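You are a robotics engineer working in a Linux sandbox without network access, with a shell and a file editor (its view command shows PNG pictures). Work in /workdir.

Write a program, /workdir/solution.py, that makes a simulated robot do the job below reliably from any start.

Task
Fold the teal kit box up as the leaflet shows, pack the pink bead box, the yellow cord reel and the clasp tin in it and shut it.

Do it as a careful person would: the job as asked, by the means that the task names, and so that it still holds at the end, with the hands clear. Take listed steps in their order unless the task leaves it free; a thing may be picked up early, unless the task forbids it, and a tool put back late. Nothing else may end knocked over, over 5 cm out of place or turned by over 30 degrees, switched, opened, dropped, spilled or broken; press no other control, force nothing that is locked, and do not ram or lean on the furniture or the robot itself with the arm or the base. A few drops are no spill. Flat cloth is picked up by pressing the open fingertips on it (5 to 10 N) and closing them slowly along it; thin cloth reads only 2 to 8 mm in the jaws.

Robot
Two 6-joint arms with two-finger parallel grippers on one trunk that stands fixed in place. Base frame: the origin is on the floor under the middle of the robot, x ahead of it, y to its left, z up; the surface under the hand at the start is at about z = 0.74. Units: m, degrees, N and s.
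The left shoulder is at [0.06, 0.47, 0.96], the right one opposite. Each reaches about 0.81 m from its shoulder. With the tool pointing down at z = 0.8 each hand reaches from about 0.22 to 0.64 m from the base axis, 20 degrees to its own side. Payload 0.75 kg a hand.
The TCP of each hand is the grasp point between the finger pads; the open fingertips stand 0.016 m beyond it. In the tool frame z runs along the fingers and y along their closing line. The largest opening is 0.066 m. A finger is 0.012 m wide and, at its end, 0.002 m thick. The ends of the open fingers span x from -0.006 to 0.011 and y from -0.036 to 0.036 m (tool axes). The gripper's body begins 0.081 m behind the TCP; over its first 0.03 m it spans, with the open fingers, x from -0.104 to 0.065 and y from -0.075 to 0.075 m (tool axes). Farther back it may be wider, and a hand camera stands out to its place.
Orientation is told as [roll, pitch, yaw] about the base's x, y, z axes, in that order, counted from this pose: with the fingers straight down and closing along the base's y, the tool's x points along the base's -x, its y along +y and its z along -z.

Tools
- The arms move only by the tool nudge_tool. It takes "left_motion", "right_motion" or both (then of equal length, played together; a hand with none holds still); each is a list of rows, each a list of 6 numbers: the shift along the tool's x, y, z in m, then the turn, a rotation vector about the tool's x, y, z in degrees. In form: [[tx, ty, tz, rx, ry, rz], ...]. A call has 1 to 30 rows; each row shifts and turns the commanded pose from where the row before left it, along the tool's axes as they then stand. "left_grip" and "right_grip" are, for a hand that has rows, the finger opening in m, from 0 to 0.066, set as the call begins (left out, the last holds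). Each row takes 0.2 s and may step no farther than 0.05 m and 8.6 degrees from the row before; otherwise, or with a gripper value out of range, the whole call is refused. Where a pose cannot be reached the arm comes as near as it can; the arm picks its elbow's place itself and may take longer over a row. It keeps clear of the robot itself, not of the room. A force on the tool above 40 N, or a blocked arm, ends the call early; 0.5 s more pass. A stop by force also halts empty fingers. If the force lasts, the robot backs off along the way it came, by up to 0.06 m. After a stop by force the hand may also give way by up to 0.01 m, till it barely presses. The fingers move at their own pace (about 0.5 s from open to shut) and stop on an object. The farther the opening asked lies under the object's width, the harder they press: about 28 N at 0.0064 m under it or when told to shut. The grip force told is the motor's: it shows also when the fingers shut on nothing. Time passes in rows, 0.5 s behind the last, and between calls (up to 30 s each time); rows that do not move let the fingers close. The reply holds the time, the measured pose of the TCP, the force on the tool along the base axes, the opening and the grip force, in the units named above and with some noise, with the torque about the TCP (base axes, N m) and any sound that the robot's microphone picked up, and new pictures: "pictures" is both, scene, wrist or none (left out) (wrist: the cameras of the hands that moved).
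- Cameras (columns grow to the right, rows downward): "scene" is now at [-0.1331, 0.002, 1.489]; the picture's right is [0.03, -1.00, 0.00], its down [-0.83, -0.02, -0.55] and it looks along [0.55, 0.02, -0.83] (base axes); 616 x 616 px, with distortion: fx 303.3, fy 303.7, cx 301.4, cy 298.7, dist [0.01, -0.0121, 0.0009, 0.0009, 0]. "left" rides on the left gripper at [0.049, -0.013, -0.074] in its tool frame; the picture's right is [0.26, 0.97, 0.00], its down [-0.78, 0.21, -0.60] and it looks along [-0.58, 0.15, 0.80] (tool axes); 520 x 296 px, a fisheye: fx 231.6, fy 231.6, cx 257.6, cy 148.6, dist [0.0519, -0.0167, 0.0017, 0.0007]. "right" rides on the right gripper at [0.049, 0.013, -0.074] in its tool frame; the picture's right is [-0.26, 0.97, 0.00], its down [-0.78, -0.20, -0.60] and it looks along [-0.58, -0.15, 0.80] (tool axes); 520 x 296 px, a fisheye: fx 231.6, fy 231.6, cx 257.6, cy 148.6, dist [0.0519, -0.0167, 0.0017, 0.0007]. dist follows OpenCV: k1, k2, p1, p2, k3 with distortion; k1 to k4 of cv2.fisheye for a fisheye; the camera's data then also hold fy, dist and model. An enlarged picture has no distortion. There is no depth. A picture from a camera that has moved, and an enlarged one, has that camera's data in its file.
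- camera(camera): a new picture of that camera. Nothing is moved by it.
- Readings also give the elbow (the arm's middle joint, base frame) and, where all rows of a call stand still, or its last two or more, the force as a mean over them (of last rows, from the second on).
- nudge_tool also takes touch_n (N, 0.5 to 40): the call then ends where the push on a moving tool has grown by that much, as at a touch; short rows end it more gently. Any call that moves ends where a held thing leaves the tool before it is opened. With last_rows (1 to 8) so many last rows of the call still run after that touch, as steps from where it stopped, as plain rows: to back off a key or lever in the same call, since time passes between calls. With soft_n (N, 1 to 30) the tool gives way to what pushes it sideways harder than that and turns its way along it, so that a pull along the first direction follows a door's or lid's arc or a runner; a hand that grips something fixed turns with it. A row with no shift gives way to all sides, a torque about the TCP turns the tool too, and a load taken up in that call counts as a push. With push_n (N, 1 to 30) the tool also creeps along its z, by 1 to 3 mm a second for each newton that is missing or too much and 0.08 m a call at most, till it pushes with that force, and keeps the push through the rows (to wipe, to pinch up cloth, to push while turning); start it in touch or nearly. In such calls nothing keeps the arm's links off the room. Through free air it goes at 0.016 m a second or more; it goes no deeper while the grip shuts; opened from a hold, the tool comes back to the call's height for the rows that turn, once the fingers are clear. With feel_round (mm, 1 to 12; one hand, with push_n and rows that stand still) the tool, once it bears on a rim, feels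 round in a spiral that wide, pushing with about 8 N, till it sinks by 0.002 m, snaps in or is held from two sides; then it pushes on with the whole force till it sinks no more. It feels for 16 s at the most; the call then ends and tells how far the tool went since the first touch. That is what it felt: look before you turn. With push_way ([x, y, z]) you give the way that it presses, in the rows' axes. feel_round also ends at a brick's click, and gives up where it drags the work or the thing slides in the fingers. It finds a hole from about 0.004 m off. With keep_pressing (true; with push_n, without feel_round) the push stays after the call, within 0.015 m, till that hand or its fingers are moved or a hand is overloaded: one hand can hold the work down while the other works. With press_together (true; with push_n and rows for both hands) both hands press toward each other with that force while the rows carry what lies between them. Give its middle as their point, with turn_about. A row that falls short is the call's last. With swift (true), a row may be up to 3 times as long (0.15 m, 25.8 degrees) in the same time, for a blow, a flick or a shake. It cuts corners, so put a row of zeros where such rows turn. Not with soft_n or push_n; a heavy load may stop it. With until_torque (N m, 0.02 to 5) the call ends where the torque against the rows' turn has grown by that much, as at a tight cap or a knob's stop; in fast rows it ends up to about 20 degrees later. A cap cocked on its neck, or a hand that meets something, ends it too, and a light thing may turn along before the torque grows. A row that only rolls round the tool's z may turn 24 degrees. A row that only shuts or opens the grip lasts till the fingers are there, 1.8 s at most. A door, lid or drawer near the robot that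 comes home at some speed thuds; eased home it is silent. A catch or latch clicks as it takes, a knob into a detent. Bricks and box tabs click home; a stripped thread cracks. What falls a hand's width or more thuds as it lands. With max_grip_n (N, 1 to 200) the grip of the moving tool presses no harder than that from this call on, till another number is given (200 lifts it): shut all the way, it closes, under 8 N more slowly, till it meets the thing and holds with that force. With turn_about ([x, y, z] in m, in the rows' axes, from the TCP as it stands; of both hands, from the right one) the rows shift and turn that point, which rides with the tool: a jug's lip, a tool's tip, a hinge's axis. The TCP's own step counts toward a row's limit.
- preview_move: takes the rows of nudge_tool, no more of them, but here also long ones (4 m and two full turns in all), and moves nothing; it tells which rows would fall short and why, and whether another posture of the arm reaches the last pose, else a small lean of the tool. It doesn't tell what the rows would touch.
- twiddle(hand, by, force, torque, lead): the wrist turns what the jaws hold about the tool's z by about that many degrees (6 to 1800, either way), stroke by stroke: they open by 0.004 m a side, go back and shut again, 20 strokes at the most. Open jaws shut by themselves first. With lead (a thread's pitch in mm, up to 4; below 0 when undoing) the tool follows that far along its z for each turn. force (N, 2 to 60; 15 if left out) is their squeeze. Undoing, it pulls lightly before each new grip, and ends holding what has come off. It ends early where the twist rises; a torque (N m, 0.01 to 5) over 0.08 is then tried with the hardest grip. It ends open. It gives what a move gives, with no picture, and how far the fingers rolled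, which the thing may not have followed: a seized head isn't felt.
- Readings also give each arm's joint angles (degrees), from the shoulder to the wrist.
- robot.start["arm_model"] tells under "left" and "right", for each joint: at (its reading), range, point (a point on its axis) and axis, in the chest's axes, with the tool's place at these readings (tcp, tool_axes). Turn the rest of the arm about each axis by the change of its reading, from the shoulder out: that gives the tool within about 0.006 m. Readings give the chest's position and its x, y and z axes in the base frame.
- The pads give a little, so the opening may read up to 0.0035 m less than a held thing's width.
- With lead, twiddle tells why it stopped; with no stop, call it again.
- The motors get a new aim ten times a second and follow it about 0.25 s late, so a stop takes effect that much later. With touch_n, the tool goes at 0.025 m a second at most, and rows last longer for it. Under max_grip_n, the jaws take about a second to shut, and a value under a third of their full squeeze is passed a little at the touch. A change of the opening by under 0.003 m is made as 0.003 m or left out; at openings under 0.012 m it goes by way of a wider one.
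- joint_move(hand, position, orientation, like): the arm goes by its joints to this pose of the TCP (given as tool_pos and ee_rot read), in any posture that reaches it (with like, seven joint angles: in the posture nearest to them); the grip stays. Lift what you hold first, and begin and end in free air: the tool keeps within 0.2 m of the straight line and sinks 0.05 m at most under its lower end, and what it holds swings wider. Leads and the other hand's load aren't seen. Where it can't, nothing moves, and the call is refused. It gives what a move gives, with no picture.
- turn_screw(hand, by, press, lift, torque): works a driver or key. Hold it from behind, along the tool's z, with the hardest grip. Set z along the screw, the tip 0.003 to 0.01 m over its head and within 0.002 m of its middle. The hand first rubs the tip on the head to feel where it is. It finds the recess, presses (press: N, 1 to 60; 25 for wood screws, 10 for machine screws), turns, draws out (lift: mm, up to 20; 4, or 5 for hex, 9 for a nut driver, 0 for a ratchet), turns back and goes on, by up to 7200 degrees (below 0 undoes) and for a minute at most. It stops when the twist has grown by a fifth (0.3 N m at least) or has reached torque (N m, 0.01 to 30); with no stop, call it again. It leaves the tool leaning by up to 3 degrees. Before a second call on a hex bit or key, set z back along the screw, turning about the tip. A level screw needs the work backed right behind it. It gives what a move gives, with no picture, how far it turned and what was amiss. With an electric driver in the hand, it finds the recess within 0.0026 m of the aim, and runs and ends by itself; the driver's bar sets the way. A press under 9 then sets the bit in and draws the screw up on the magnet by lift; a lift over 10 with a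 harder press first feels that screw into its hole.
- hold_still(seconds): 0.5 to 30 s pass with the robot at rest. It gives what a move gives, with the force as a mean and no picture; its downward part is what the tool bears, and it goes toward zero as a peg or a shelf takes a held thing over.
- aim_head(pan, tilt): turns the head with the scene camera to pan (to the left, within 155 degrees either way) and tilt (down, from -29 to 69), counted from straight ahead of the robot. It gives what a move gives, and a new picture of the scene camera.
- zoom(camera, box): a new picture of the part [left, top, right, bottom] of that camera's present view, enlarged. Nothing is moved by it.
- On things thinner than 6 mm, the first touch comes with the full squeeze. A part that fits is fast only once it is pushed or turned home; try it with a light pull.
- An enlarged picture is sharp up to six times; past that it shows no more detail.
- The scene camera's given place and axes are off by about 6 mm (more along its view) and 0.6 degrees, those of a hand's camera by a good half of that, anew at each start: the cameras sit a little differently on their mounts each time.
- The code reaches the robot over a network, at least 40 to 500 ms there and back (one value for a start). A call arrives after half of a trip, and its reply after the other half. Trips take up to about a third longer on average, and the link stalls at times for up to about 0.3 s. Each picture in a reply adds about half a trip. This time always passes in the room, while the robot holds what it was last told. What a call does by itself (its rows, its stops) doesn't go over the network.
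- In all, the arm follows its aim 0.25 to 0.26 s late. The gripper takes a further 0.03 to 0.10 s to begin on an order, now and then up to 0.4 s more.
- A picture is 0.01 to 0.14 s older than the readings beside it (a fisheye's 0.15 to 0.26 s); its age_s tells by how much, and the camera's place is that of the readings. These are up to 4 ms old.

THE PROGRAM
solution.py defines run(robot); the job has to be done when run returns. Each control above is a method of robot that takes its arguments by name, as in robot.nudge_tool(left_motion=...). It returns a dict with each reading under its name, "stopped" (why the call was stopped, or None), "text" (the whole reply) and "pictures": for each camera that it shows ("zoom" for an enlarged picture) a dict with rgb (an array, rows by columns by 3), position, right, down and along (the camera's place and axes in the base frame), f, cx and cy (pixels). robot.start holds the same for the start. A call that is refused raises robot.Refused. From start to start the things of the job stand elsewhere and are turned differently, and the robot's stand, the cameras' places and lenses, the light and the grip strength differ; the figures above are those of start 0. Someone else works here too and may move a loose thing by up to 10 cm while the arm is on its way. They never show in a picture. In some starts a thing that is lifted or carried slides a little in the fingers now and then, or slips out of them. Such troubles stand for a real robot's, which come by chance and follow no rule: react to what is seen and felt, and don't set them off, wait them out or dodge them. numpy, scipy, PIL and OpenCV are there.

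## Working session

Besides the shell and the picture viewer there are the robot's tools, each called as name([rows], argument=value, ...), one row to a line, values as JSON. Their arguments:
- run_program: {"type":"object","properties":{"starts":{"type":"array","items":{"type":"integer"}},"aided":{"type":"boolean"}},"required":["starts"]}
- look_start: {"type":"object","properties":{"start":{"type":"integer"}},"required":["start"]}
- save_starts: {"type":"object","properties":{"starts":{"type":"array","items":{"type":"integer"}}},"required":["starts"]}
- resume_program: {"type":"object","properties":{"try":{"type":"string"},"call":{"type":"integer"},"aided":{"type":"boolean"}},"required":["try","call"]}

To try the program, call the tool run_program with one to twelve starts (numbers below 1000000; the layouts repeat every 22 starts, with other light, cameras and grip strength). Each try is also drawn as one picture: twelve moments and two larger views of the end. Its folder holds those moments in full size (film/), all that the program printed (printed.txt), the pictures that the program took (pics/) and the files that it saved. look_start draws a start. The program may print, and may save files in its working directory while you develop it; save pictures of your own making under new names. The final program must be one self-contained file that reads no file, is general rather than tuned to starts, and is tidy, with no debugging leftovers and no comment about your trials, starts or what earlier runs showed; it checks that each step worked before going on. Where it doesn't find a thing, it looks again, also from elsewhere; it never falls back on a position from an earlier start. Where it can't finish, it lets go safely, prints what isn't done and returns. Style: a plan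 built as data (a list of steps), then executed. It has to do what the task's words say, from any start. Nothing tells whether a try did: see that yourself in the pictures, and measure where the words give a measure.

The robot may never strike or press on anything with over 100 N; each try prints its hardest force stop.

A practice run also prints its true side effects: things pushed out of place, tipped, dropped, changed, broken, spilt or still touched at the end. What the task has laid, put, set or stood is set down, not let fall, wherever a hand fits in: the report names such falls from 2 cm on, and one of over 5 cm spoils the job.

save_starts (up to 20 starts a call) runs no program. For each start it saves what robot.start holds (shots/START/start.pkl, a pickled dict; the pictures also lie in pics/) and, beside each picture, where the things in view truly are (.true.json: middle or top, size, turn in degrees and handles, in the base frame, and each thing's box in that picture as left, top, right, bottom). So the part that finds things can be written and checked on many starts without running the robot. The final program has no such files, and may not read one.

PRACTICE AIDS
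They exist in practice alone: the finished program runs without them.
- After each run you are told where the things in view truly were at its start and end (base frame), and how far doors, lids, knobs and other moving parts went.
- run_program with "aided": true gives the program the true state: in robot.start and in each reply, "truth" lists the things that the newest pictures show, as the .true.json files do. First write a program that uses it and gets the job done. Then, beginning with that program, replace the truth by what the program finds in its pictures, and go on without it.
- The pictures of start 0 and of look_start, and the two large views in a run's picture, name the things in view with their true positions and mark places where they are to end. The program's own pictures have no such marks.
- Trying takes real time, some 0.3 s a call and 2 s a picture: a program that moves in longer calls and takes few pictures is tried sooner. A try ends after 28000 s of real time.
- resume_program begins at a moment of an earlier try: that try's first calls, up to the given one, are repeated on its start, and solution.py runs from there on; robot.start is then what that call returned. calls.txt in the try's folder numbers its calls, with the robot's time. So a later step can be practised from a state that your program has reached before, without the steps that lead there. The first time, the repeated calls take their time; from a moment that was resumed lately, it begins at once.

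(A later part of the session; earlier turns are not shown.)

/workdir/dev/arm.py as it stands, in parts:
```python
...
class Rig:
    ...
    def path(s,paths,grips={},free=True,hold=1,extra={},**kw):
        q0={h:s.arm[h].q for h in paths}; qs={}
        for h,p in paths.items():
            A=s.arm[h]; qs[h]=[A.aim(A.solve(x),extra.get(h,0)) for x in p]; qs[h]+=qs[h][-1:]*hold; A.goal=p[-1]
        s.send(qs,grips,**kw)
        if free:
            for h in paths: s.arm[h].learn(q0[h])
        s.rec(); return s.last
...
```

View /workdir/tmp/ends.png

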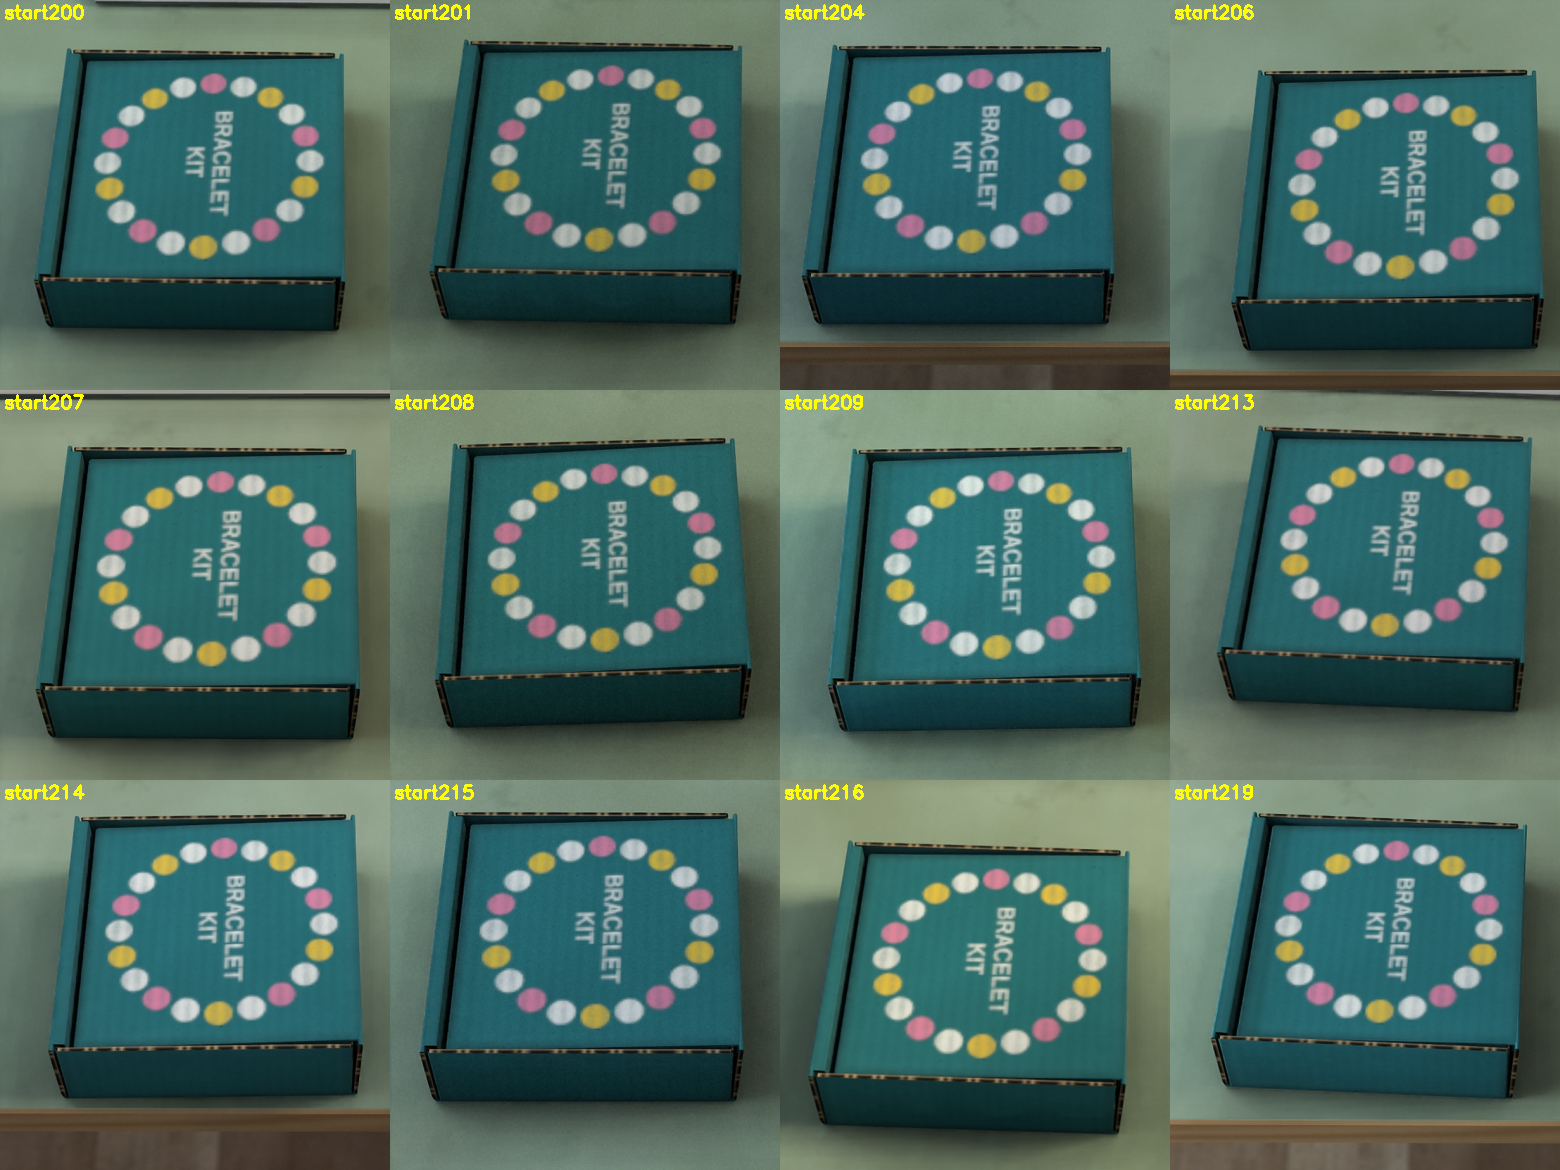

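View /workdir/runs/113_start215/film.png

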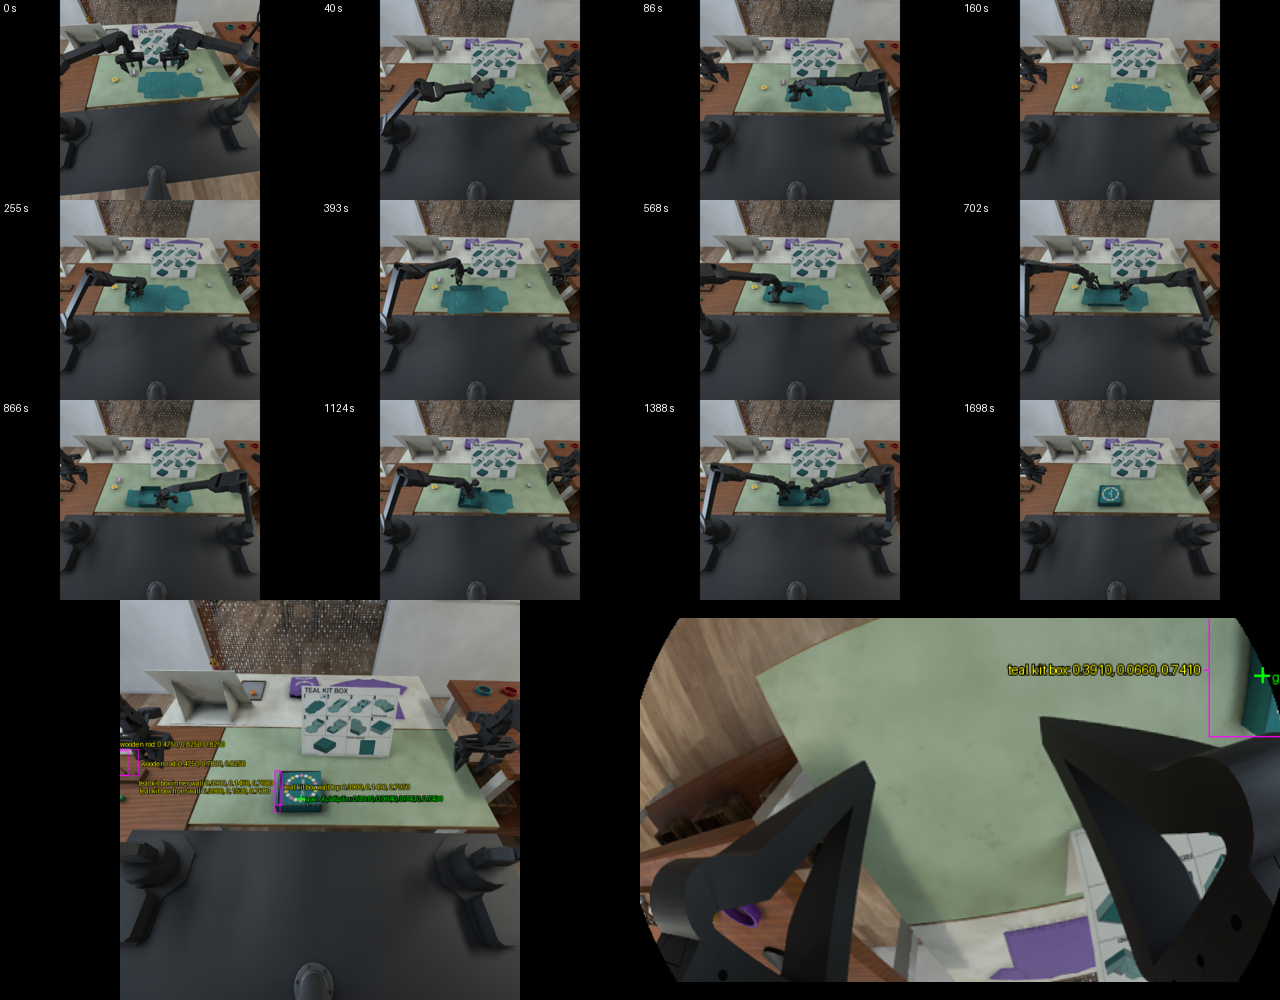

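```bash
cd /workdir; cat dev3/p7_pack.py dev3/p8_plan.py; tail -130 runs/113_start215/calls.txt | cut -c1-150 | head -60; ls runs/113_start215/pics | tail -30
```

```text
# Places on the box's floor that are clear of the flap and the wings, the best first.
BEAD_SPOTS = (-28, 14), (-38, 10), (30, 14), (-30, -46), (30, -46)
ROUND_SPOTS = (44, 10), (-32, -46), (34, -46), (0, -46), (-46, 10), (0, 10)
# Rectangles about the box at home that the card and the hands sweep: its offset, half width, back and front.
WORK_AREAS = [(ASIDE[0], 160, -370, 220), (ASIDE[1], 160, -370, 220), (ASIDE[1], 55, -465, 345)]
RING = np.array([[cos(angle), sin(angle), 0] for angle in range(0, 360, 20)])
LIFTS = np.arange(14.0, 200, 8)
TRUNK = 176.0  # a hand that reaches farther back than this may meet the robot


def rim(name, place, turn):
    """Points round the top of a thing."""
    length, width, height = ITEMS[name]
    outline = np.clip(RING * (1.3 if length > width else 1), -1, 1) * [length / 2, width / 2, 0]
    return place + height * UP + outline @ rz(turn).T


def other_rims(job, name):
    return np.vstack([rim(other, *job.items[other]) for other in ITEMS if other != name])


def obstacles(job, name):
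    """Points on the box's raised edges and round the tops of the other things to pack."""
    edges = [np.linspace(a, b, 12) for outline in job.box.outlines() for a, b in zip(outline, np.roll(outline, 1, 0))]
    points = np.vstack(edges + [other_rims(job, name)])
    return points[points[:, 2] > TABLE + 6]


def clearance(points, pose, opening=OPEN):
    """How far the nearest of these points lies outside the hand."""
    x, y, z = np.moveaxis((points - pose[0]) @ pose[1], -1, 0)
    back, beside = TIP_Z - z, abs(y) - opening / 2
    fingers = np.max([abs(x - TIP_X) - 5 - back / 3, -beside, beside - 2 - back / 3, -back], 0)
    body = np.max([x - 65, -105 - x, abs(y) - 78, 88 - back], 0)
    return np.minimum(fingers, body).min(-1, initial=99)


def fits(job, poses):
    """Whether the hand keeps clear of the leaflet and the robot in all these poses."""
    return all(job.room(pose) > 12 and rearmost(pose) > TRUNK for pose in poses)


def grasp_pose(place, closing, lean, back=0):
    """The tool's pose that holds a thing standing at `place`, leaning about its closing direction."""
    axes = rz(closing - 90) @ ry(lean) @ DOWN_POSE
    return tip_pose(place + 11 * UP + (7 - back) * axes[:, 2], axes)


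def route(name, points, corners, closing, lean, goal_closing):
    """The tool's poses that carry a thing along these corners, nowhere higher than the points demand."""
    length, width, _ = ITEMS[name]
    twist = (goal_closing - closing + 180) % 360 - 180
    spots = [spot for a, b in zip(corners, corners[1:])
             for spot in np.linspace(a, b, int(np.linalg.norm(b - a) / 25 + 2))[:-1]] + corners[-1:]
    poses, lifts = [], []
    for spot, part in zip(spots, np.linspace(0, 1, len(spots))):
        poses.append(grasp_pose(spot, closing + part * twist, lean))
        under = points[np.linalg.norm((points - spot)[:, :2], axis=1) < 0.6 * length + 14, 2].max(initial=0)
        free = (clearance(points - LIFTS[:, None, None] * UP, poses[-1], width) > 10) & (spot[2] + LIFTS > under + 14)
        lifts.append(LIFTS[~free].max(initial=6) + 8)
    way = [(spot + lift * UP, axes) for (spot, axes), lift in zip(poses, ndimage.maximum_filter1d(lifts, 3))]
    return poses[:1] + way + poses[-1:]


def carrying(job, name, arm, closing, lean, goal, goal_closing):
    """The cost and the poses of the best way to the goal: straight, round the leaflet, or round the raised lid."""
    place, points, best = job.items[name][0], obstacles(job, name), (np.inf, None)
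    detours = [[], [np.array([goal[0], place[1], TABLE])]]
    if job.box["back wall"] > 15 and job.box.local(place)[1] < -150:
        detours.append([job.box.at(130, y, 0) for y in (-335, -110) if y > job.box.local(place)[1]])
    for detour in detours:
        poses = route(name, points, [place, *detour, goal], closing, lean, goal_closing)
        cost = max(0, strain(arm, poses) - 100) + sum(1 + (pose[0][2] - poses[0][0][2]) ** 2 / 1200 for pose in poses)
        if cost < best[0] and fits(job, poses):
            best = cost, poses
    return best


def best_way(job, name, goals):
    """The arm, closing direction, lean and goal that suit best. A goal is (place, closing directions or None, cost)."""
    (place, turn), points, (length, width, _) = job.items[name], obstacles(job, name), ITEMS[name]
    closings = np.arange(0, 360, 20) if length == width else turn + np.array([90, 270])
    options = []

    @functools.cache
    def cost_there(arm, lean, index, goal_closing):
        finish = grasp_pose(goals[index][0], goal_closing, lean)
        if not fits(job, [finish]):
            return np.inf
        tight = max(0, 12 - clearance(points, finish, width + 10))
        return goals[index][2] + max(0, strain(arm, [finish]) - 100) + 2 * tight**2

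    for arm, closing, lean in itertools.product(job.arms, closings, (0, 10, -10, 20, -20, 28, -28, 36, -36)):
        poses = [grasp_pose(place, closing, lean, back) for back in (0, 35, 70)]
        effort = strain(arm, poses) + 6 * abs(lean) + 4 * max(0, 45 - job.room(poses[0]))
        if effort == np.inf or not fits(job, poses):
            continue
        effort += 40 * max(0, 12 - min(clearance(points, pose) for pose in poses))
        for index, (goal, goal_closings, _) in enumerate(goals):
            for goal_closing in goal_closings or [closing]:
                twist = abs((goal_closing - closing + 180) % 360 - 180)
                options.append((effort + twist / 5 + cost_there(arm, lean, index, goal_closing),
                                (arm, closing, lean, goal, goal_closing)))
    feasible = []
    for cost, way in sorted((option for option in options if option[0] < np.inf), key=lambda option: option[0])[:80]:
        total = cost + carrying(job, name, *way)[0]
        feasible += [(total, way)] * int(total < np.inf)
        if len(feasible) == 12:
            break
    if not feasible:
        raise Trouble(f"no arm can take the {name} where it has to go")
    return min(feasible, key=lambda option: option[0])[1]


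def move_item(job, name, goals):
    """Looks at a thing from close by till it is sure of its place, then carries it to the best of the goals."""
    length, width, _ = ITEMS[name]
    for _ in range(5):
        arm, closing, lean, goal, goal_closing = best_way(job, name, goals)
        place, turn = job.items[name]
        job.park(*(other for other in job.arms if other is not arm))
        job.approach(arm, grasp_pose(place, closing, lean, 65), OPEN)
        if job.notice(job.eyes.wrist(arm), name):
            job.find_items(name)
            continue
        twist = (job.items[name][1] - turn + 90) % 180 - 90 if length > width else 0
        _, poses = carrying(job, name, arm, closing + twist, lean, goal, goal_closing)
        if poses and np.linalg.norm(job.items[name][0] - place) < 15 and abs(twist) < 15:
            break
    else:
        raise Trouble(f"the {name} does not stay where it is seen")
    start, *way, finish = poses
    job.rig.settle(arm, grasp_pose(job.items[name][0], closing + twist, lean, 28))
    job.rig.move(arm, [start], step=6)
    if arm.pose()[0][2] > start[0][2] + 6:
        raise Trouble(f"a finger landed on the {name}")
    job.rig.move(arm, [start], rest=5, grip=0, max_grip_n=16)
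    job.laden = arm, way
    for poses, step in ((way, 15), ([(finish[0] + 12 * UP, finish[1])], 12), ([finish], 4)):
        if not width - 9 < arm.opening < width + 9:
            raise Trouble(f"the {name} is not in the fingers")
        job.rig.move(arm, poses, step=step, turn=5, laden=True)
    job.laden = None
    job.rig.move(arm, [finish], rest=3, grip=arm.opening + 10)
    job.rig.move(arm, way[-1:], step=10, rest=0)
    job.find_items(name)


def in_the_way(job, places, radius):
    """At which places a thing of this radius would meet the blank on its way home, or the hands at work there."""
    rims = (places[:, None] + radius * RING).reshape(-1, 3)
    met = np.zeros(len(rims), bool)
    for place in np.linspace(job.box.state[:3], job.home(1), 6)[1:]:
        met |= Box.blank.panel_at(job.box.placed(*place).local(rims)) >= 0
    for end, (aside, half, back, front) in itertools.product(ENDS, WORK_AREAS):
        x, y, _ = job.box.placed(*job.home(end, aside)).local(rims).T
        met |= (abs(x) < half) & (y > back) & (y < front)
    return met.reshape(-1, len(RING)).any(1)


def free_places(job, name):
    """Goals on the table for a thing: out of the way, and as near, roomy and easy to reach as can be."""
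    job.park(*job.arms)
    ground = job.eyes.table().from_above(0)
    free = cv2.morphologyEx(np.uint8(ground["table"]), cv2.MORPH_CLOSE, np.ones((5, 5)))
    here, radius = job.items[name][0], 0.6 * ITEMS[name][0]
    room = CELL * ndimage.distance_transform_edt(free | ground["teal"])[::6, ::6].ravel()
    places = GROUND[::6, ::6].reshape(-1, 3) + TABLE * UP
    arm = min(job.arms, key=lambda arm: np.linalg.norm(arm.shoulder - here))
    reach = np.linalg.norm((places - arm.shoulder)[:, :2], axis=1)
    usable = (room > radius + 6) & (abs(reach - 440) < 180) & (places[:, 0] > 270)
    usable[usable] = ~in_the_way(job, places[usable], radius + 5)
    places, room, reach = places[usable], room[usable], reach[usable]
    costs = (np.linalg.norm(places - here, axis=1) / 5 + 3 * np.maximum(0, 56 - room)
             + np.maximum(0, abs(reach - 440) - 110) + 30 * in_the_way(job, places, radius + 14))
    goals = []
    for index in np.argsort(costs):
        if len(goals) < 10 and all(np.linalg.norm(places[index] - goal[0]) > 30 for goal in goals):
            goals.append((places[index], None, costs[index]))
    return goals


def clear(job):
    """Sets the things to pack aside where they lie in the way of the folding."""
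    job.find_items(*ITEMS)
    for name in ITEMS:
        radius = 0.6 * ITEMS[name][0]
        if in_the_way(job, job.items[name][0][None], radius)[0]:
            move_item(job, name, free_places(job, name))
            if in_the_way(job, job.items[name][0][None], radius)[0]:
                raise Trouble(f"the {name} still lies in the way")


def is_packed(job, name):
    """Whether a thing lies on the box's floor, leaving room for the wings and the flap."""
    x, y, _ = job.box.local(rim(name, *job.items[name])).T
    return abs(x).max() < 82 and y.min() > -92 and y.max() < 52


def pack(job, name):
    """Sets a thing down at the best free place on the box's floor."""
    job.find_items(name)
    job.look()
    if is_packed(job, name):
        return
    length, width, _ = ITEMS[name]
    spots, closings = (BEAD_SPOTS, (90, 270)) if length > width else (ROUND_SPOTS, range(0, 360, 30))
    others, goals = other_rims(job, name), []
    for rank, spot in enumerate(spots):
        place = job.box.at(*spot, THICK)
        outline = rim(name, place, job.box.turn)
        if min(np.linalg.norm((others[:, None] - part)[..., :2], axis=2).min() - gap
               for part, gap in ((outline, 5), (place[None], width / 2 + 4))) > 0:
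            goals.append((place, [job.box.turn + closing for closing in closings], 30 * rank**2))
    move_item(job, name, goals[:3])
    if not is_packed(job, name):
        raise Trouble(f"the {name} does not lie well in the box")
# What each step achieves, the function that does and checks it, and that function's arguments.
PLAN = [
    ("find and measure the blank", calibrate, ()),
    ("clear the work area", clear, ()),
    ("loosen the inner wall", crease, ("inner wall", "front_arm", (0, 139.5), INNER, 13, 160, 30)),
    ("fold the far side up", crease, ("far side", "front_arm", (HALF, 50), SIDE, 58)),
    ("fold the near side up", crease, ("near side", "front_arm", (-HALF, 50), SIDE, 76)),
    ("set the far side upright", set_far_side, ()),
    ("fold the front ears in", fold_ears, ("front", "front_arm", "back_arm", -110, 25)),
    ("fold the back ears in", fold_ears, ("back", "back_arm", "front_arm", 120, 15)),
    ("check that the work area is clear", clear, ()),
    ("fold the front wall up and lock the inner wall", roll_front, ()),
    ("fold the far wing up", crease, ("far wing", "back_arm", (82, -236), WING, 87.5, 161.5)),
    ("fold the near wing up", crease, ("near wing", "back_arm", (-82, -236), WING, 87.5, 161.5)),
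    ("fold the flap up", crease, ("flap", "back_arm", (0, -303), FLAP, 65, 135)),
    ("fold the back wall up", raise_back, ()),
    *((f"pack the {name}", pack, (name,)) for name in ITEMS),
    ("shut the lid", shut, ()),
]
ATTEMPTS = 4


def carry_out(job, title, step, arguments):
    """Does one step, starting afresh from a new look at the box when it goes wrong; tells whether it worked."""
    for attempt in range(ATTEMPTS):
        try:
            if attempt and step is not calibrate:
                job.find_box()
            step(job, *arguments)
            print("done:", title)
            return True
        except (Trouble, job.rig.robot.Refused, ValueError) as trouble:
            print(f"trouble ({title}): {trouble}")
            job.let_go()
    return False


def run(robot):
    job = Job(robot)
    for index, step in enumerate(PLAN):
        if not carry_out(job, *step):
            print("not done:", "; ".join(title for title, _, _ in PLAN[index:]))
            return
901 1448.2 s joint_move
902 1450.4 s nudge_tool
903 1450.7 s camera
904 1453.5 s nudge_tool
905 1455.6 s nudge_tool
906 1458.4 s nudge_tool
907 1465.3 s nudge_tool
908 1467.1 s nudge_tool
909 1469.2 s nudge_tool
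910 1471.0 s nudge_tool
911 1472.7 s nudge_tool
912 1474.9 s nudge_tool
913 1476.8 s nudge_tool
914 1478.8 s joint_move
915 1479.2 s zoom
916 1480.8 s zoom
917 1482.4 s zoom
918 1484.8 s joint_move
919 1487.1 s nudge_tool
920 1488.3 s nudge_tool
921 1488.6 s camera
922 1491.3 s nudge_tool
923 1492.6 s nudge_tool
924 1493.8 s nudge_tool
925 1495.9 s nudge_tool
926 1498.6 s nudge_tool
927 1505.7 s nudge_tool
928 1506.7 s nudge_tool
929 1508.7 s nudge_tool
930 1510.6 s nudge_tool
931 1512.2 s nudge_tool
932 1514.5 s nudge_tool
933 1516.3 s nudge_tool
934 1518.9 s joint_move
935 1519.2 s zoom
936 1520.8 s zoom
937 1522.4 s zoom
938 1525.1 s joint_move
939 1527.3 s nudge_tool
940 1527.7 s camera
941 1530.4 s nudge_tool
942 1531.6 s nudge_tool
943 1533.7 s nudge_tool
944 1536.7 s nudge_tool
945 1539.3 s nudge_tool
946 1541.1 s hold_still
947 1542.8 s nudge_tool
948 1544.5 s nudge_tool
949 1546.7 s nudge_tool
950 1548.3 s joint_move
951 1548.7 s zoom
952 1549.6 s zoom
953 1550.1 s zoom
954 1551.7 s zoom
955 1554.2 s joint_move
956 1556.4 s nudge_tool
957 1557.7 s nudge_tool
958 1558.0 s camera
959 1560.7 s nudge_tool
960 1561.9 s nudge_tool
921_zoom.json
921_zoom.png
922_right.json
922_right.png
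923_zoom.json
923_zoom.png
930_zoom.json
930_zoom.png
931_zoom.json
931_zoom.png
949_zoom.json
949_zoom.png
950_right.json
950_right.png
963_zoom.json
963_zoom.png
964_zoom.json
964_zoom.png
965_zoom.json
965_zoom.png
968_left.json
968_left.png
981_zoom.json
981_zoom.png
982_zoom.json
982_zoom.png
983_zoom.json
983_zoom.png
987_left.json
987_left.png
```

```bash
cd /workdir; cat > tmp/packed.py <<'EOF'
import sys,glob,cv2,numpy as np,os
ims=[]
for d in sorted(glob.glob('/workdir/runs/%s_start*'%sys.argv[1])):
    fs=sorted(glob.glob(d+'/pics/*_zoom.png'),key=lambda f:int(os.path.basename(f).split('_')[0]))
    f=fs[-int(sys.argv[2])]
    im=cv2.resize(cv2.imread(f),(390,390),interpolation=cv2.INTER_AREA); cv2.putText(im,d.split('_')[-1]+' '+os.path.basename(f),(4,18),0,.6,(0,255,255),2); ims.append(im)
while len(ims)%4: ims.append(0*ims[0])
cv2.imwrite('/workdir/tmp/packed.png',np.vstack([np.hstack(ims[i:i+4]) for i in range(0,len(ims),4)]))
EOF
python3 tmp/packed.py 113 5
```

```text
(no output)
```

View /workdir/tmp/packed.png

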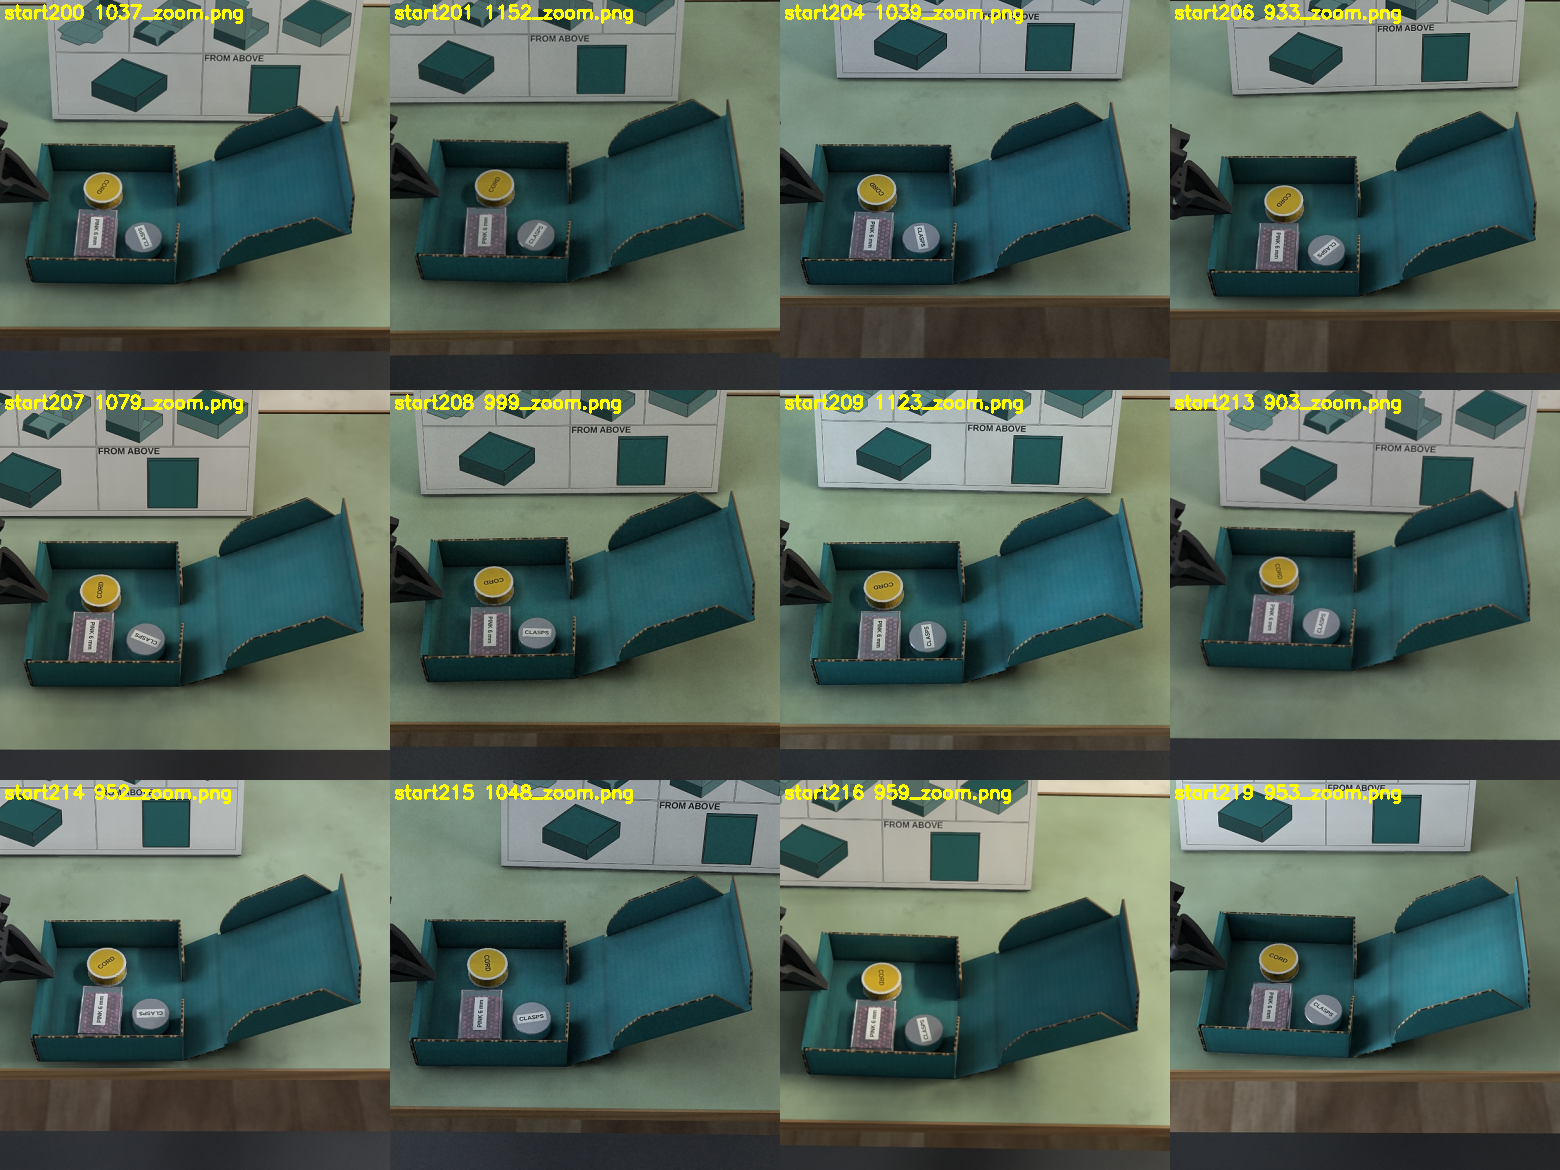

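```bash
cd /workdir; cmp solution.py dev3/whole.py && cat dev3/p1_core.py dev3/p2_card.py
```

```text
"""Folds the teal kit box, packs the bead box, the cord reel and the clasp tin in it, and shuts it.

The box is modelled as a tree of panels, whose place and crease angles are fitted to the teal edges in the pictures.
The flat blank also serves to calibrate the arms and the cameras. PLAN, at the end, lists the steps; each looks at the
work before and after it acts. Lengths are in mm, angles in degrees and forces in N; a pose is (place, axes).
"""
import contextlib
import functools
import itertools

import cv2
import numpy as np
from scipy import ndimage
from scipy.optimize import least_squares
from scipy.signal import fftconvolve
from scipy.spatial.transform import Rotation

TABLE = 740.0
UP = np.array([0.0, 0.0, 1.0])
DOWN_POSE = np.diag([-1.0, 1.0, -1.0])
FLANGE = np.array([[0.0, 0.0, 1.0], [0.0, 1.0, 0.0], [-1.0, 0.0, 0.0]])
UPPER_ARM, FOREARM, HAND = np.array([60.0, 0.0, 300.0]), 300.0, 200.0
JOINT_LOW = np.array([-170.0, -100.0, 6.0, -170.0, 8.0, -170.0])
JOINT_HIGH = np.array([170.0, 68.0, 175.0, 170.0, 123.0, 170.0])
STIFFNESS = np.array([2.6, 4.3, 4.2, 0.57, 1.4, 0.3])
SAG = np.array([0.0, 3.3, 1.5, 4.0, 2.7, 0.0])
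SLACK = np.array([0.0, 0.2, 0.05, 0.0, 0.0, 0.0])
FRICTION = np.array([0.17, 0.22, 0.2, 0.12, 0.2, 0.12])
FRICTION_GAIN = np.array([0.0, 0.53, 0.4, 0.0, 0.0, 0.0])
TIP_X, TIP_Z, OPEN = 4.0, 16.0, 66.0


class Trouble(Exception):
    """A step cannot go on as planned."""


def sin(deg):
    return np.sin(np.radians(deg))


def cos(deg):
    return np.cos(np.radians(deg))


def atan(y, x):
    return np.degrees(np.arctan2(y, x))


def unit(v):
    v = np.asarray(v, float)
    return v / np.linalg.norm(v)


def rx(deg):
    c, s = cos(deg), sin(deg)
    return np.array([[1, 0, 0], [0, c, -s], [0, s, c]])


def ry(deg):
    c, s = cos(deg), sin(deg)
    return np.array([[c, 0, s], [0, 1, 0], [-s, 0, c]])


def rz(deg):
    c, s = cos(deg), sin(deg)
    return np.array([[c, -s, 0], [s, c, 0], [0, 0, 1]])


def turn_of(vector):
    return Rotation.from_rotvec(vector, degrees=True).as_matrix()


def vector_of(matrix):
    return Rotation.from_matrix(matrix).as_rotvec(degrees=True)


def tool_axes(along, closing):
    z = unit(along)
    y = unit(closing - z * (closing @ z))
    return np.column_stack([np.cross(y, z), y, z])


def tip_pose(point, axes, side=0.0):
    """The tool's pose that puts a fingertip, `side` mm along the closing line, at `point`."""
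    return point - axes @ [TIP_X, side, TIP_Z], axes


def between(a, b, shift, turn):
    """Poses from a (left out) to b in steps of at most `shift` mm and `turn` degrees."""
    swing = vector_of(a[1].T @ b[1])
    n = int(max(np.linalg.norm(b[0] - a[0]) / shift, np.linalg.norm(swing) / turn)) + 1
    return [(a[0] + (b[0] - a[0]) * k / n, a[1] @ turn_of(swing * k / n)) for k in range(1, n + 1)]


def rows_along(poses):
    return [np.r_[a[1].T @ (b[0] - a[0]) / 1000, vector_of(a[1].T @ b[1])].tolist() for a, b in zip(poses, poses[1:])]


class Arm:
    """Kinematics of one arm, its calibration, and how its soft joints trail their command."""

    def __init__(self, name):
        self.name = name
        self.sign = 1.0 if name == "right" else -1.0
        self.shoulder = np.array([60.0, -470.0 * self.sign, 960.0])
        self.cal = np.zeros(24)  # errors of the joints' zeros, the camera's pose and the arm's pose; the joints' play
        self.way = np.zeros(6)
        self.bias = np.zeros(6)
        self.pressing = None

    def chain(self, q):
        upper = rz(self.sign * q[0]) @ ry(q[1])
        fore = upper @ ry(q[2] - 90)
        rolled = fore @ rx(self.sign * q[3])
        hand = rolled @ ry(q[4]) @ rx(self.sign * q[5])
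        elbow = self.shoulder + upper @ UPPER_ARM
        wrist = elbow + fore[:, 0] * FOREARM
        axes = [self.sign * UP, upper[:, 1], upper[:, 1], self.sign * fore[:, 0], rolled[:, 1], self.sign * hand[:, 0]]
        points = [self.shoulder, self.shoulder, elbow, wrist, wrist, wrist]
        return (wrist + hand[:, 0] * HAND, hand @ FLANGE), np.array(axes), np.array(points)

    def forward(self, q):
        return self.chain(q)[0]

    def inverse(self, pose):
        d = pose[0] - HAND * pose[1][:, 2] - self.shoulder
        span, upper = np.linalg.norm(d), np.linalg.norm(UPPER_ARM)
        if span >= upper + FOREARM:
            raise Trouble(f"a pose is out of the {self.name} arm's reach")
        heading, slope = atan(d[1], d[0]), atan(d[2], np.hypot(d[0], d[1]))
        rise = slope + np.degrees(np.arccos((upper**2 + span**2 - FOREARM**2) / (2 * upper * span)))
        fall = np.degrees(np.arccos((FOREARM**2 + span**2 - upper**2) / (2 * FOREARM * span))) - slope
        lean = atan(UPPER_ARM[2], UPPER_ARM[0]) - rise
        m = (rz(heading) @ ry(fall)).T @ pose[1] @ FLANGE.T
        bend = np.degrees(np.arccos(np.clip(m[0, 0], -1, 1)))
        return np.array([self.sign * heading, lean, fall - lean + 90, self.sign * atan(m[1, 0], -m[2, 0]),
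                         bend, self.sign * atan(m[0, 1], m[0, 2])])

    def read(self, reply):
        self.told = (1000 * np.array(reply[self.name + "_tool_pos"]),
                     Rotation.from_euler("xyz", reply[self.name + "_ee_rot"], degrees=True).as_matrix() @ DOWN_POSE)
        self.q = np.delete(reply[self.name + "_joint angles"], 2)
        self.force = np.array(reply[self.name + "_wrist_force"])
        self.opening = 1000 * reply[self.name + "_opening"]
        try:
            finer = self.inverse(self.told)
        except Trouble:
            return
        if abs(finer - self.q).max() < 2:
            self.q = finer

    def pose(self, q=None, cal=None):
        """Where the tool truly is at these joint readings."""
        cal = self.cal if cal is None else cal
        p, axes = self.forward((self.q if q is None else q) + cal[:6])
        tilt = turn_of(cal[15:18])
        return self.shoulder + cal[12:15] + tilt @ (p - self.shoulder), tilt @ axes

    def solve(self, pose):
        """The joint readings at which the tool truly has this pose."""
        tilt = turn_of(self.cal[15:18])
        p = self.shoulder + (pose[0] - self.shoulder - self.cal[12:15]) @ tilt
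        q = self.inverse((p, tilt.T @ pose[1])) - self.cal[:6]
        if (q < JOINT_LOW).any() or (q > JOINT_HIGH).any():
            raise Trouble(f"a pose lies beyond the {self.name} arm's joint limits")
        return q

    def tip(self, side=0.0):
        p, axes = self.pose()
        return p + axes @ [TIP_X, side, TIP_Z]

    def torques(self, q, force, offset=(0.0, 0.0, 0.0)):
        """Joint torques (N m) with which a point of the tool exerts a force."""
        (p, tool), axes, points = self.chain(q)
        return np.cross(axes, p + tool @ offset - points) @ force / 1000

    def aim(self, q, force=None):
        """The command that brings the joints to q, the fingertips pressing with `force`."""
        step = q - self.goal
        moved = abs(step) > 0.05
        self.way = np.where(moved, np.sign(step), self.way)
        self.goal = np.where(moved, q, self.goal)
        load = SAG * self.torques(q, UP, (0.0, 0.0, -0.7 * HAND))
        if force is not None:
            load += self.torques(q, force, (TIP_X, 0, TIP_Z)) / STIFFNESS
        return q + SLACK + load + self.way * (FRICTION + FRICTION_GAIN * abs(load)) + self.bias


class Rig:
    """Both arms, moved through true poses (mm, base frame)."""

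    def __init__(self, robot):
        self.robot = robot
        self.arms = {name: Arm(name) for name in ("left", "right")}
        self.squeezes = self.clicks = 0
        self.take(robot.start)
        for arm in self.arms.values():
            self.forget(arm)

    def take(self, reply):
        self.reply = reply
        self.squeezes += "would meet the robot's body" in reply["text"]
        self.clicks += sum(line.count("click") for line in reply["text"].splitlines() if line.startswith("heard"))
        for arm in self.arms.values():
            arm.read(reply)
        return reply

    def wait(self, seconds):
        self.take(self.robot.hold_still(seconds=seconds))

    @staticmethod
    def forget(arm):
        arm.goal, arm.way, arm.bias = arm.q.copy(), np.zeros(6), np.zeros(6)
        arm.command = arm.forward(arm.aim(arm.q, -arm.force[2] * UP))

    def travel(self, arm, pose):
        """A free move by the joints, after which the commanded pose is known exactly."""
        arm.goal, arm.bias, arm.pressing = arm.q.copy(), np.zeros(6), None
        q = arm.aim(arm.solve(pose))
        p, axes = arm.forward(q)
        angles = Rotation.from_matrix(axes @ DOWN_POSE).as_euler("xyz", degrees=True)
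        try:
            self.take(self.robot.joint_move(hand=arm.name, position=(p / 1000).tolist(), orientation=angles.tolist(),
                                            like=np.insert(q, 2, 0.0).tolist()))
        except self.robot.Refused as refusal:
            self.forget(arm)
            raise Trouble(str(refusal)) from refusal
        arm.command = p, axes
        if self.reply["stopped"]:
            self.forget(arm)
            raise Trouble(self.reply["stopped"])

    def send(self, arm, commands, grip=None, **options):
        """Plays commanded joint angles as rows; returns why it was stopped, if it was."""
        poses = [arm.command]
        for q in commands:
            poses += between(poses[-1], arm.forward(q), 48, 8.4)
        rows = rows_along(poses)
        if grip is not None:
            options[arm.name + "_grip"] = float(np.clip(grip, 0, OPEN)) / 1000
        for first in range(0, len(rows), 30):
            self.take(self.robot.nudge_tool(**{arm.name + "_motion": rows[first:first + 30]}, **options))
            if self.reply["stopped"]:
                self.forget(arm)
                return self.reply["stopped"]
            if "out of reach" in self.reply["text"]:
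                self.forget(arm)
                return "the arm fell short of a pose"
        arm.command = poses[-1]

    def move(self, arm, poses, step=20.0, turn=7.0, force=None, rest=1, laden=False, **options):
        """Leads the tool through true poses, in rows of `step` mm and `turn` degrees."""
        path = [arm.pose(arm.goal)]
        for pose in poses:
            path += between(path[-1], pose, step, turn)
        joints = [arm.solve(pose) for pose in path[1:]]
        arm.pressing = None if force is None else (joints[-1], force)
        for _ in range(3):
            commands = [arm.aim(q, force) for q in joints]
            stop = self.send(arm, commands + commands[-1:] * rest, **options)
            if not stop:
                return
            if laden or "left the tool" not in stop:
                break
            for other in self.arms.values():
                if other is not arm and other.pressing:
                    self.forget(other)
                    self.send(other, [other.aim(*other.pressing)] * 2)
            joints = joints[int(np.argmin([np.linalg.norm(q - arm.q) for q in joints])):]
            if force is None and arm.opening > 50:
                self.travel(arm, arm.pose(joints[0]))
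        raise Trouble(stop)

    def slide(self, paths, push):
        """Leads both tools along their paths together, each pressing down on what it drags."""
        commands, ends = {}, {arm: arm.tip() + path[-1][0] - path[0][0] for arm, path in paths.items()}
        for arm, path in paths.items():
            force = push * (0.3 * unit(path[-1][0] - path[0][0]) - UP)
            commands[arm] = [arm.forward(arm.aim(arm.solve(pose), force)) for pose in path[1:] + path[-1:] * 2]
        for _ in range(3):
            rows = {arm.name + "_motion": rows_along([arm.command] + poses) for arm, poses in commands.items()}
            if self.take(self.robot.nudge_tool(**rows))["stopped"]:
                raise Trouble(self.reply["stopped"])
            for arm in paths:
                arm.command = place, axes = commands[arm][-1]
                behind = np.clip(ends[arm] - arm.tip(), -10, 10) * [1, 1, 0]
                commands[arm] = [(place + part * behind, axes) for part in (0.5, 1, 1)]

    def settle(self, arm, pose, **options):
        """Goes to a pose and trims away what the joints' friction and give leave."""
        self.move(arm, [pose], **options)
        target = arm.solve(pose)
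        for _ in range(2):
            now = arm.pose()
            if np.linalg.norm((now[0] - pose[0]) * [1, 1, 0.6]) < 1.2 and np.linalg.norm(vector_of(now[1].T @ pose[1])) < 0.6:
                break
            error = target - arm.q
            arm.bias += error * np.where(error * arm.way > 0, 0.9, 0.3)
            arm.goal = arm.q.copy()
            self.send(arm, [arm.aim(target, options.get("force"))] * 2)
THICK = 3.0
HALF, SIDE, WALL, TOP, INNER, LID, WING, FLAP = 86.6, 53.2, 52.9, 6.8, 57.7, 163.2, 44.4, 45.0


def both_halves(half):
    return half + [(-x, y) for x, y in half[::-1]]


# name: parent, a point of its crease, the way from there to its free edge, its outline in the flat blank.
# The box's X runs across it, away from the robot, and its Y toward the front wall.
PANELS = {
    "floor": (None, (0, 0), (0, 1), both_halves([(86.6, -86.6), (86.6, 86.6)])),
    "front wall": ("floor", (0, 86.6), (0, 1), both_halves([(87.3, 86.6), (87.3, 139.5)])),
    "wall top": ("front wall", (0, 139.5), (0, 1), both_halves([(84, 139.5), (84, 146.3)])),
    "inner wall": ("wall top", (0, 146.3), (0, 1),
                   both_halves([(84, 146.3), (81, 197.2), (63, 197.2), (61.5, 200.4), (32.5, 200.4), (31, 197.2)])),
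    "back wall": ("floor", (0, -86.6), (0, -1), both_halves([(87.3, -86.6), (87.3, -139.8)])),
    "lid": ("back wall", (0, -139.8), (0, -1), both_halves([(82, -139.8), (82, -303)])),
    "flap": ("lid", (0, -303), (0, -1), both_halves([(77.5, -303), (65, -348)])),
}
ENDS = {1: "far", -1: "near"}
for way, end in ENDS.items():
    for part, (parent, crease, outward, outline) in {
        "side": ("floor", (86.6, 0), (1, 0), [(86.6, -83.2), (139.8, -83.2), (139.8, 83.2), (86.6, 83.2)]),
        "front ear": (end + " side", (113, 83.2), (0, 1),
                      [(89.5, 83.2), (89.5, 142.7), (126.5, 142.7), (137.6, 123.5), (137.6, 83.2)]),
        "back ear": (end + " side", (113, -83.2), (0, -1),
                     [(89.5, -83.2), (89.5, -142.7), (126.5, -142.7), (137.6, -123.5), (137.6, -83.2)]),
        "wing": ("lid", (82, -236), (1, 0), [(82, -145.6), (89.5, -147.2), (96.5, -151.3), (108, -163.5),
                                             (116.5, -176.5), (126.4, -194), (126.4, -278), (82, -296.4)]),
    }.items():
        PANELS[f"{end} {part}"] = (parent, (way * crease[0], crease[1]), (way * outward[0], outward[1]),
                                    [(way * x, y) for x, y in outline])
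NAMES = list(PANELS)
SLOTS = [[(way * 29.5, 78), (way * 66, 78), (way * 66, 82.6), (way * 29.5, 82.6)] for way in ENDS]


def carried(panel):
    """The numbers of a panel and of all that turn with it."""
    return [NAMES.index(panel)] + [index for name in NAMES if PANELS[name][0] == panel for index in carried(name)]


class Blank:
    """The die-cut shape: which panel lies at a point of the flat blank, and points along its cut edges and creases."""
    CORNER, CELL = np.array([-150.0, -360.0]), 0.25

    def __init__(self):
        self.chart = np.full((2300, 1200), -1, np.int16)
        outlines = [(index, index, np.array(panel[3])) for index, panel in enumerate(PANELS.values())]
        outlines += [(0, -1, np.array(slot)) for slot in SLOTS]
        for _, label, outline in outlines:
            cv2.fillPoly(self.chart, [np.int32((outline - self.CORNER) / self.CELL)], label)
        rows = []
        for index, _, outline in outlines:
            for a, b in zip(outline, np.roll(outline, -1, 0)):
                along, count = unit(b - a), int(np.linalg.norm(b - a) / 3.5)
                across = 0.6 * np.array([along[1], -along[0]])
                for point in a + np.outer((np.arange(count) + 0.5) / max(count, 1), b - a):
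                    beside = sorted(self.panel_at(np.array([point + across, point - across])))
                    if beside[0] < beside[1] == index:
                        cut = beside[0] < 0
                        rows += [[index, cut, *point, z, *along, 0] for z in (0, THICK)[:1 + cut]]
        rows = np.array(rows)
        self.owner, self.cut, self.points, self.along = rows[:, 0].astype(int), rows[:, 1] > 0, rows[:, 2:5], rows[:, 5:]

    def panel_at(self, points):
        cell = np.clip((points[:, :2] - self.CORNER) / self.CELL, 0, [1199, 2299]).astype(int)
        return self.chart[cell[:, 1], cell[:, 0]]


class Box:
    """The box as it stands: x, y and turn of its floor, then the angle of every crease."""
    blank = Blank()

    def __init__(self, state):
        self.state = np.array(state, float)
        self.middle, self.turn = np.r_[self.state[:2], TABLE], self.state[2]
        self.axes = rz(self.turn) * [np.copysign(1, cos(self.turn)), 1, 1]
        turns, shifts = [self.axes], [self.middle]
        for name in NAMES[1:]:
            parent, crease, outward, _ = PANELS[name]
            index, pivot = NAMES.index(parent), np.array([*crease, THICK / 2])
            fold = rx(outward[1] * self[name]) if outward[1] else ry(-outward[0] * self[name])
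            shifts.append(shifts[index] + turns[index] @ (pivot - fold @ pivot))
            turns.append(turns[index] @ fold)
        self.turns, self.shifts = np.array(turns), np.array(shifts)

    def __getitem__(self, name):
        return self.state[2 + NAMES.index(name)]

    def folded(self, angles):
        state = self.state.copy()
        for name, angle in angles.items():
            state[2 + NAMES.index(name)] = angle
        return Box(state)

    def placed(self, x, y, turn):
        return Box(np.r_[x, y, turn, self.state[3:]])

    def at(self, x, y, z):
        return self.middle + self.axes @ [x, y, z]

    def way(self, x, y, z=0.0):
        return self.axes @ unit([x, y, z])

    def local(self, points):
        return (points - self.middle) @ self.axes

    def carry(self, owner, points):
        """Where points of the flat blank now are."""
        return np.einsum("nij,nj->ni", self.turns[owner], points) + self.shifts[owner]

    def outlines(self):
        return [np.insert(np.array(panel[3]), 2, THICK / 2, 1) @ turn.T + shift
                for panel, turn, shift in zip(PANELS.values(), self.turns, self.shifts)]

    def cast(self, eye, rays):
        """For each ray: how far it goes to the card, and whether it meets a teal face there."""
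        reach, teal = np.full(len(rays), np.inf), np.zeros(len(rays), bool)
        for index, (turn, shift) in enumerate(zip(self.turns, self.shifts)):
            origin, way = (eye - shift) @ turn, rays @ turn
            rate = np.where(abs(way[:, 2]) < 1e-3, 1e-3, way[:, 2])
            depths = np.sort([-origin[2] / rate, (THICK - origin[2]) / rate], 0)
            entry, leave = (self.blank.panel_at(origin + way * depth[:, None]) for depth in depths)
            depth = np.where(entry == index, depths[0], depths.mean(0))
            hit = ((entry == index) | (leave == index)) & (depth > 0) & (depth < reach)
            reach[hit], teal[hit] = depth[hit], entry[hit] >= 0
        return reach, teal

    def borders(self, view, pose, panels=None):
        """The points of edges where a view should show teal end, and the way out of the teal in its pixels."""
        blank = self.blank
        chosen = np.arange(len(blank.owner)) if panels is None else np.flatnonzero(np.isin(blank.owner, panels))
        points = self.carry(blank.owner[chosen], blank.points[chosen])
        shown = view.holds(view.pixels(points, pose))
        chosen, points = chosen[shown], points[shown]
        rays = points - pose[0]
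        depth = np.linalg.norm(rays, axis=1)
        across = np.cross(rays, self.carry(blank.owner[chosen], blank.points[chosen] + blank.along[chosen]) - points)
        steep = np.linalg.norm(across, axis=1) / depth
        across *= (1.1 / view.focal[0] / np.maximum(steep, 1e-3))[:, None]
        reach, teal = (a.reshape(2, -1) for a in self.cast(pose[0], np.r_[rays + across, rays - across] / np.r_[depth, depth][:, None]))
        good = (teal[0] != teal[1]) & (reach.min(0) > depth - 8) & (steep > 0.3)
        out = view.pixels(points + across * np.where(teal[0], -1, 1)[:, None], pose) - view.pixels(points, pose)
        along = view.pixels(self.carry(blank.owner[chosen], blank.points[chosen] + blank.along[chosen]), pose)
        normal = (along - view.pixels(points, pose)) @ [[0, 1], [-1, 0]]
        normal *= (np.sign((normal * out).sum(1)) / np.maximum(np.linalg.norm(normal, axis=1), 1e-6))[:, None]
        return chosen[good], normal[good]

    def pixels(self, view, pose, chosen):
        return view.pixels(self.carry(self.blank.owner[chosen], self.blank.points[chosen]), pose)
```

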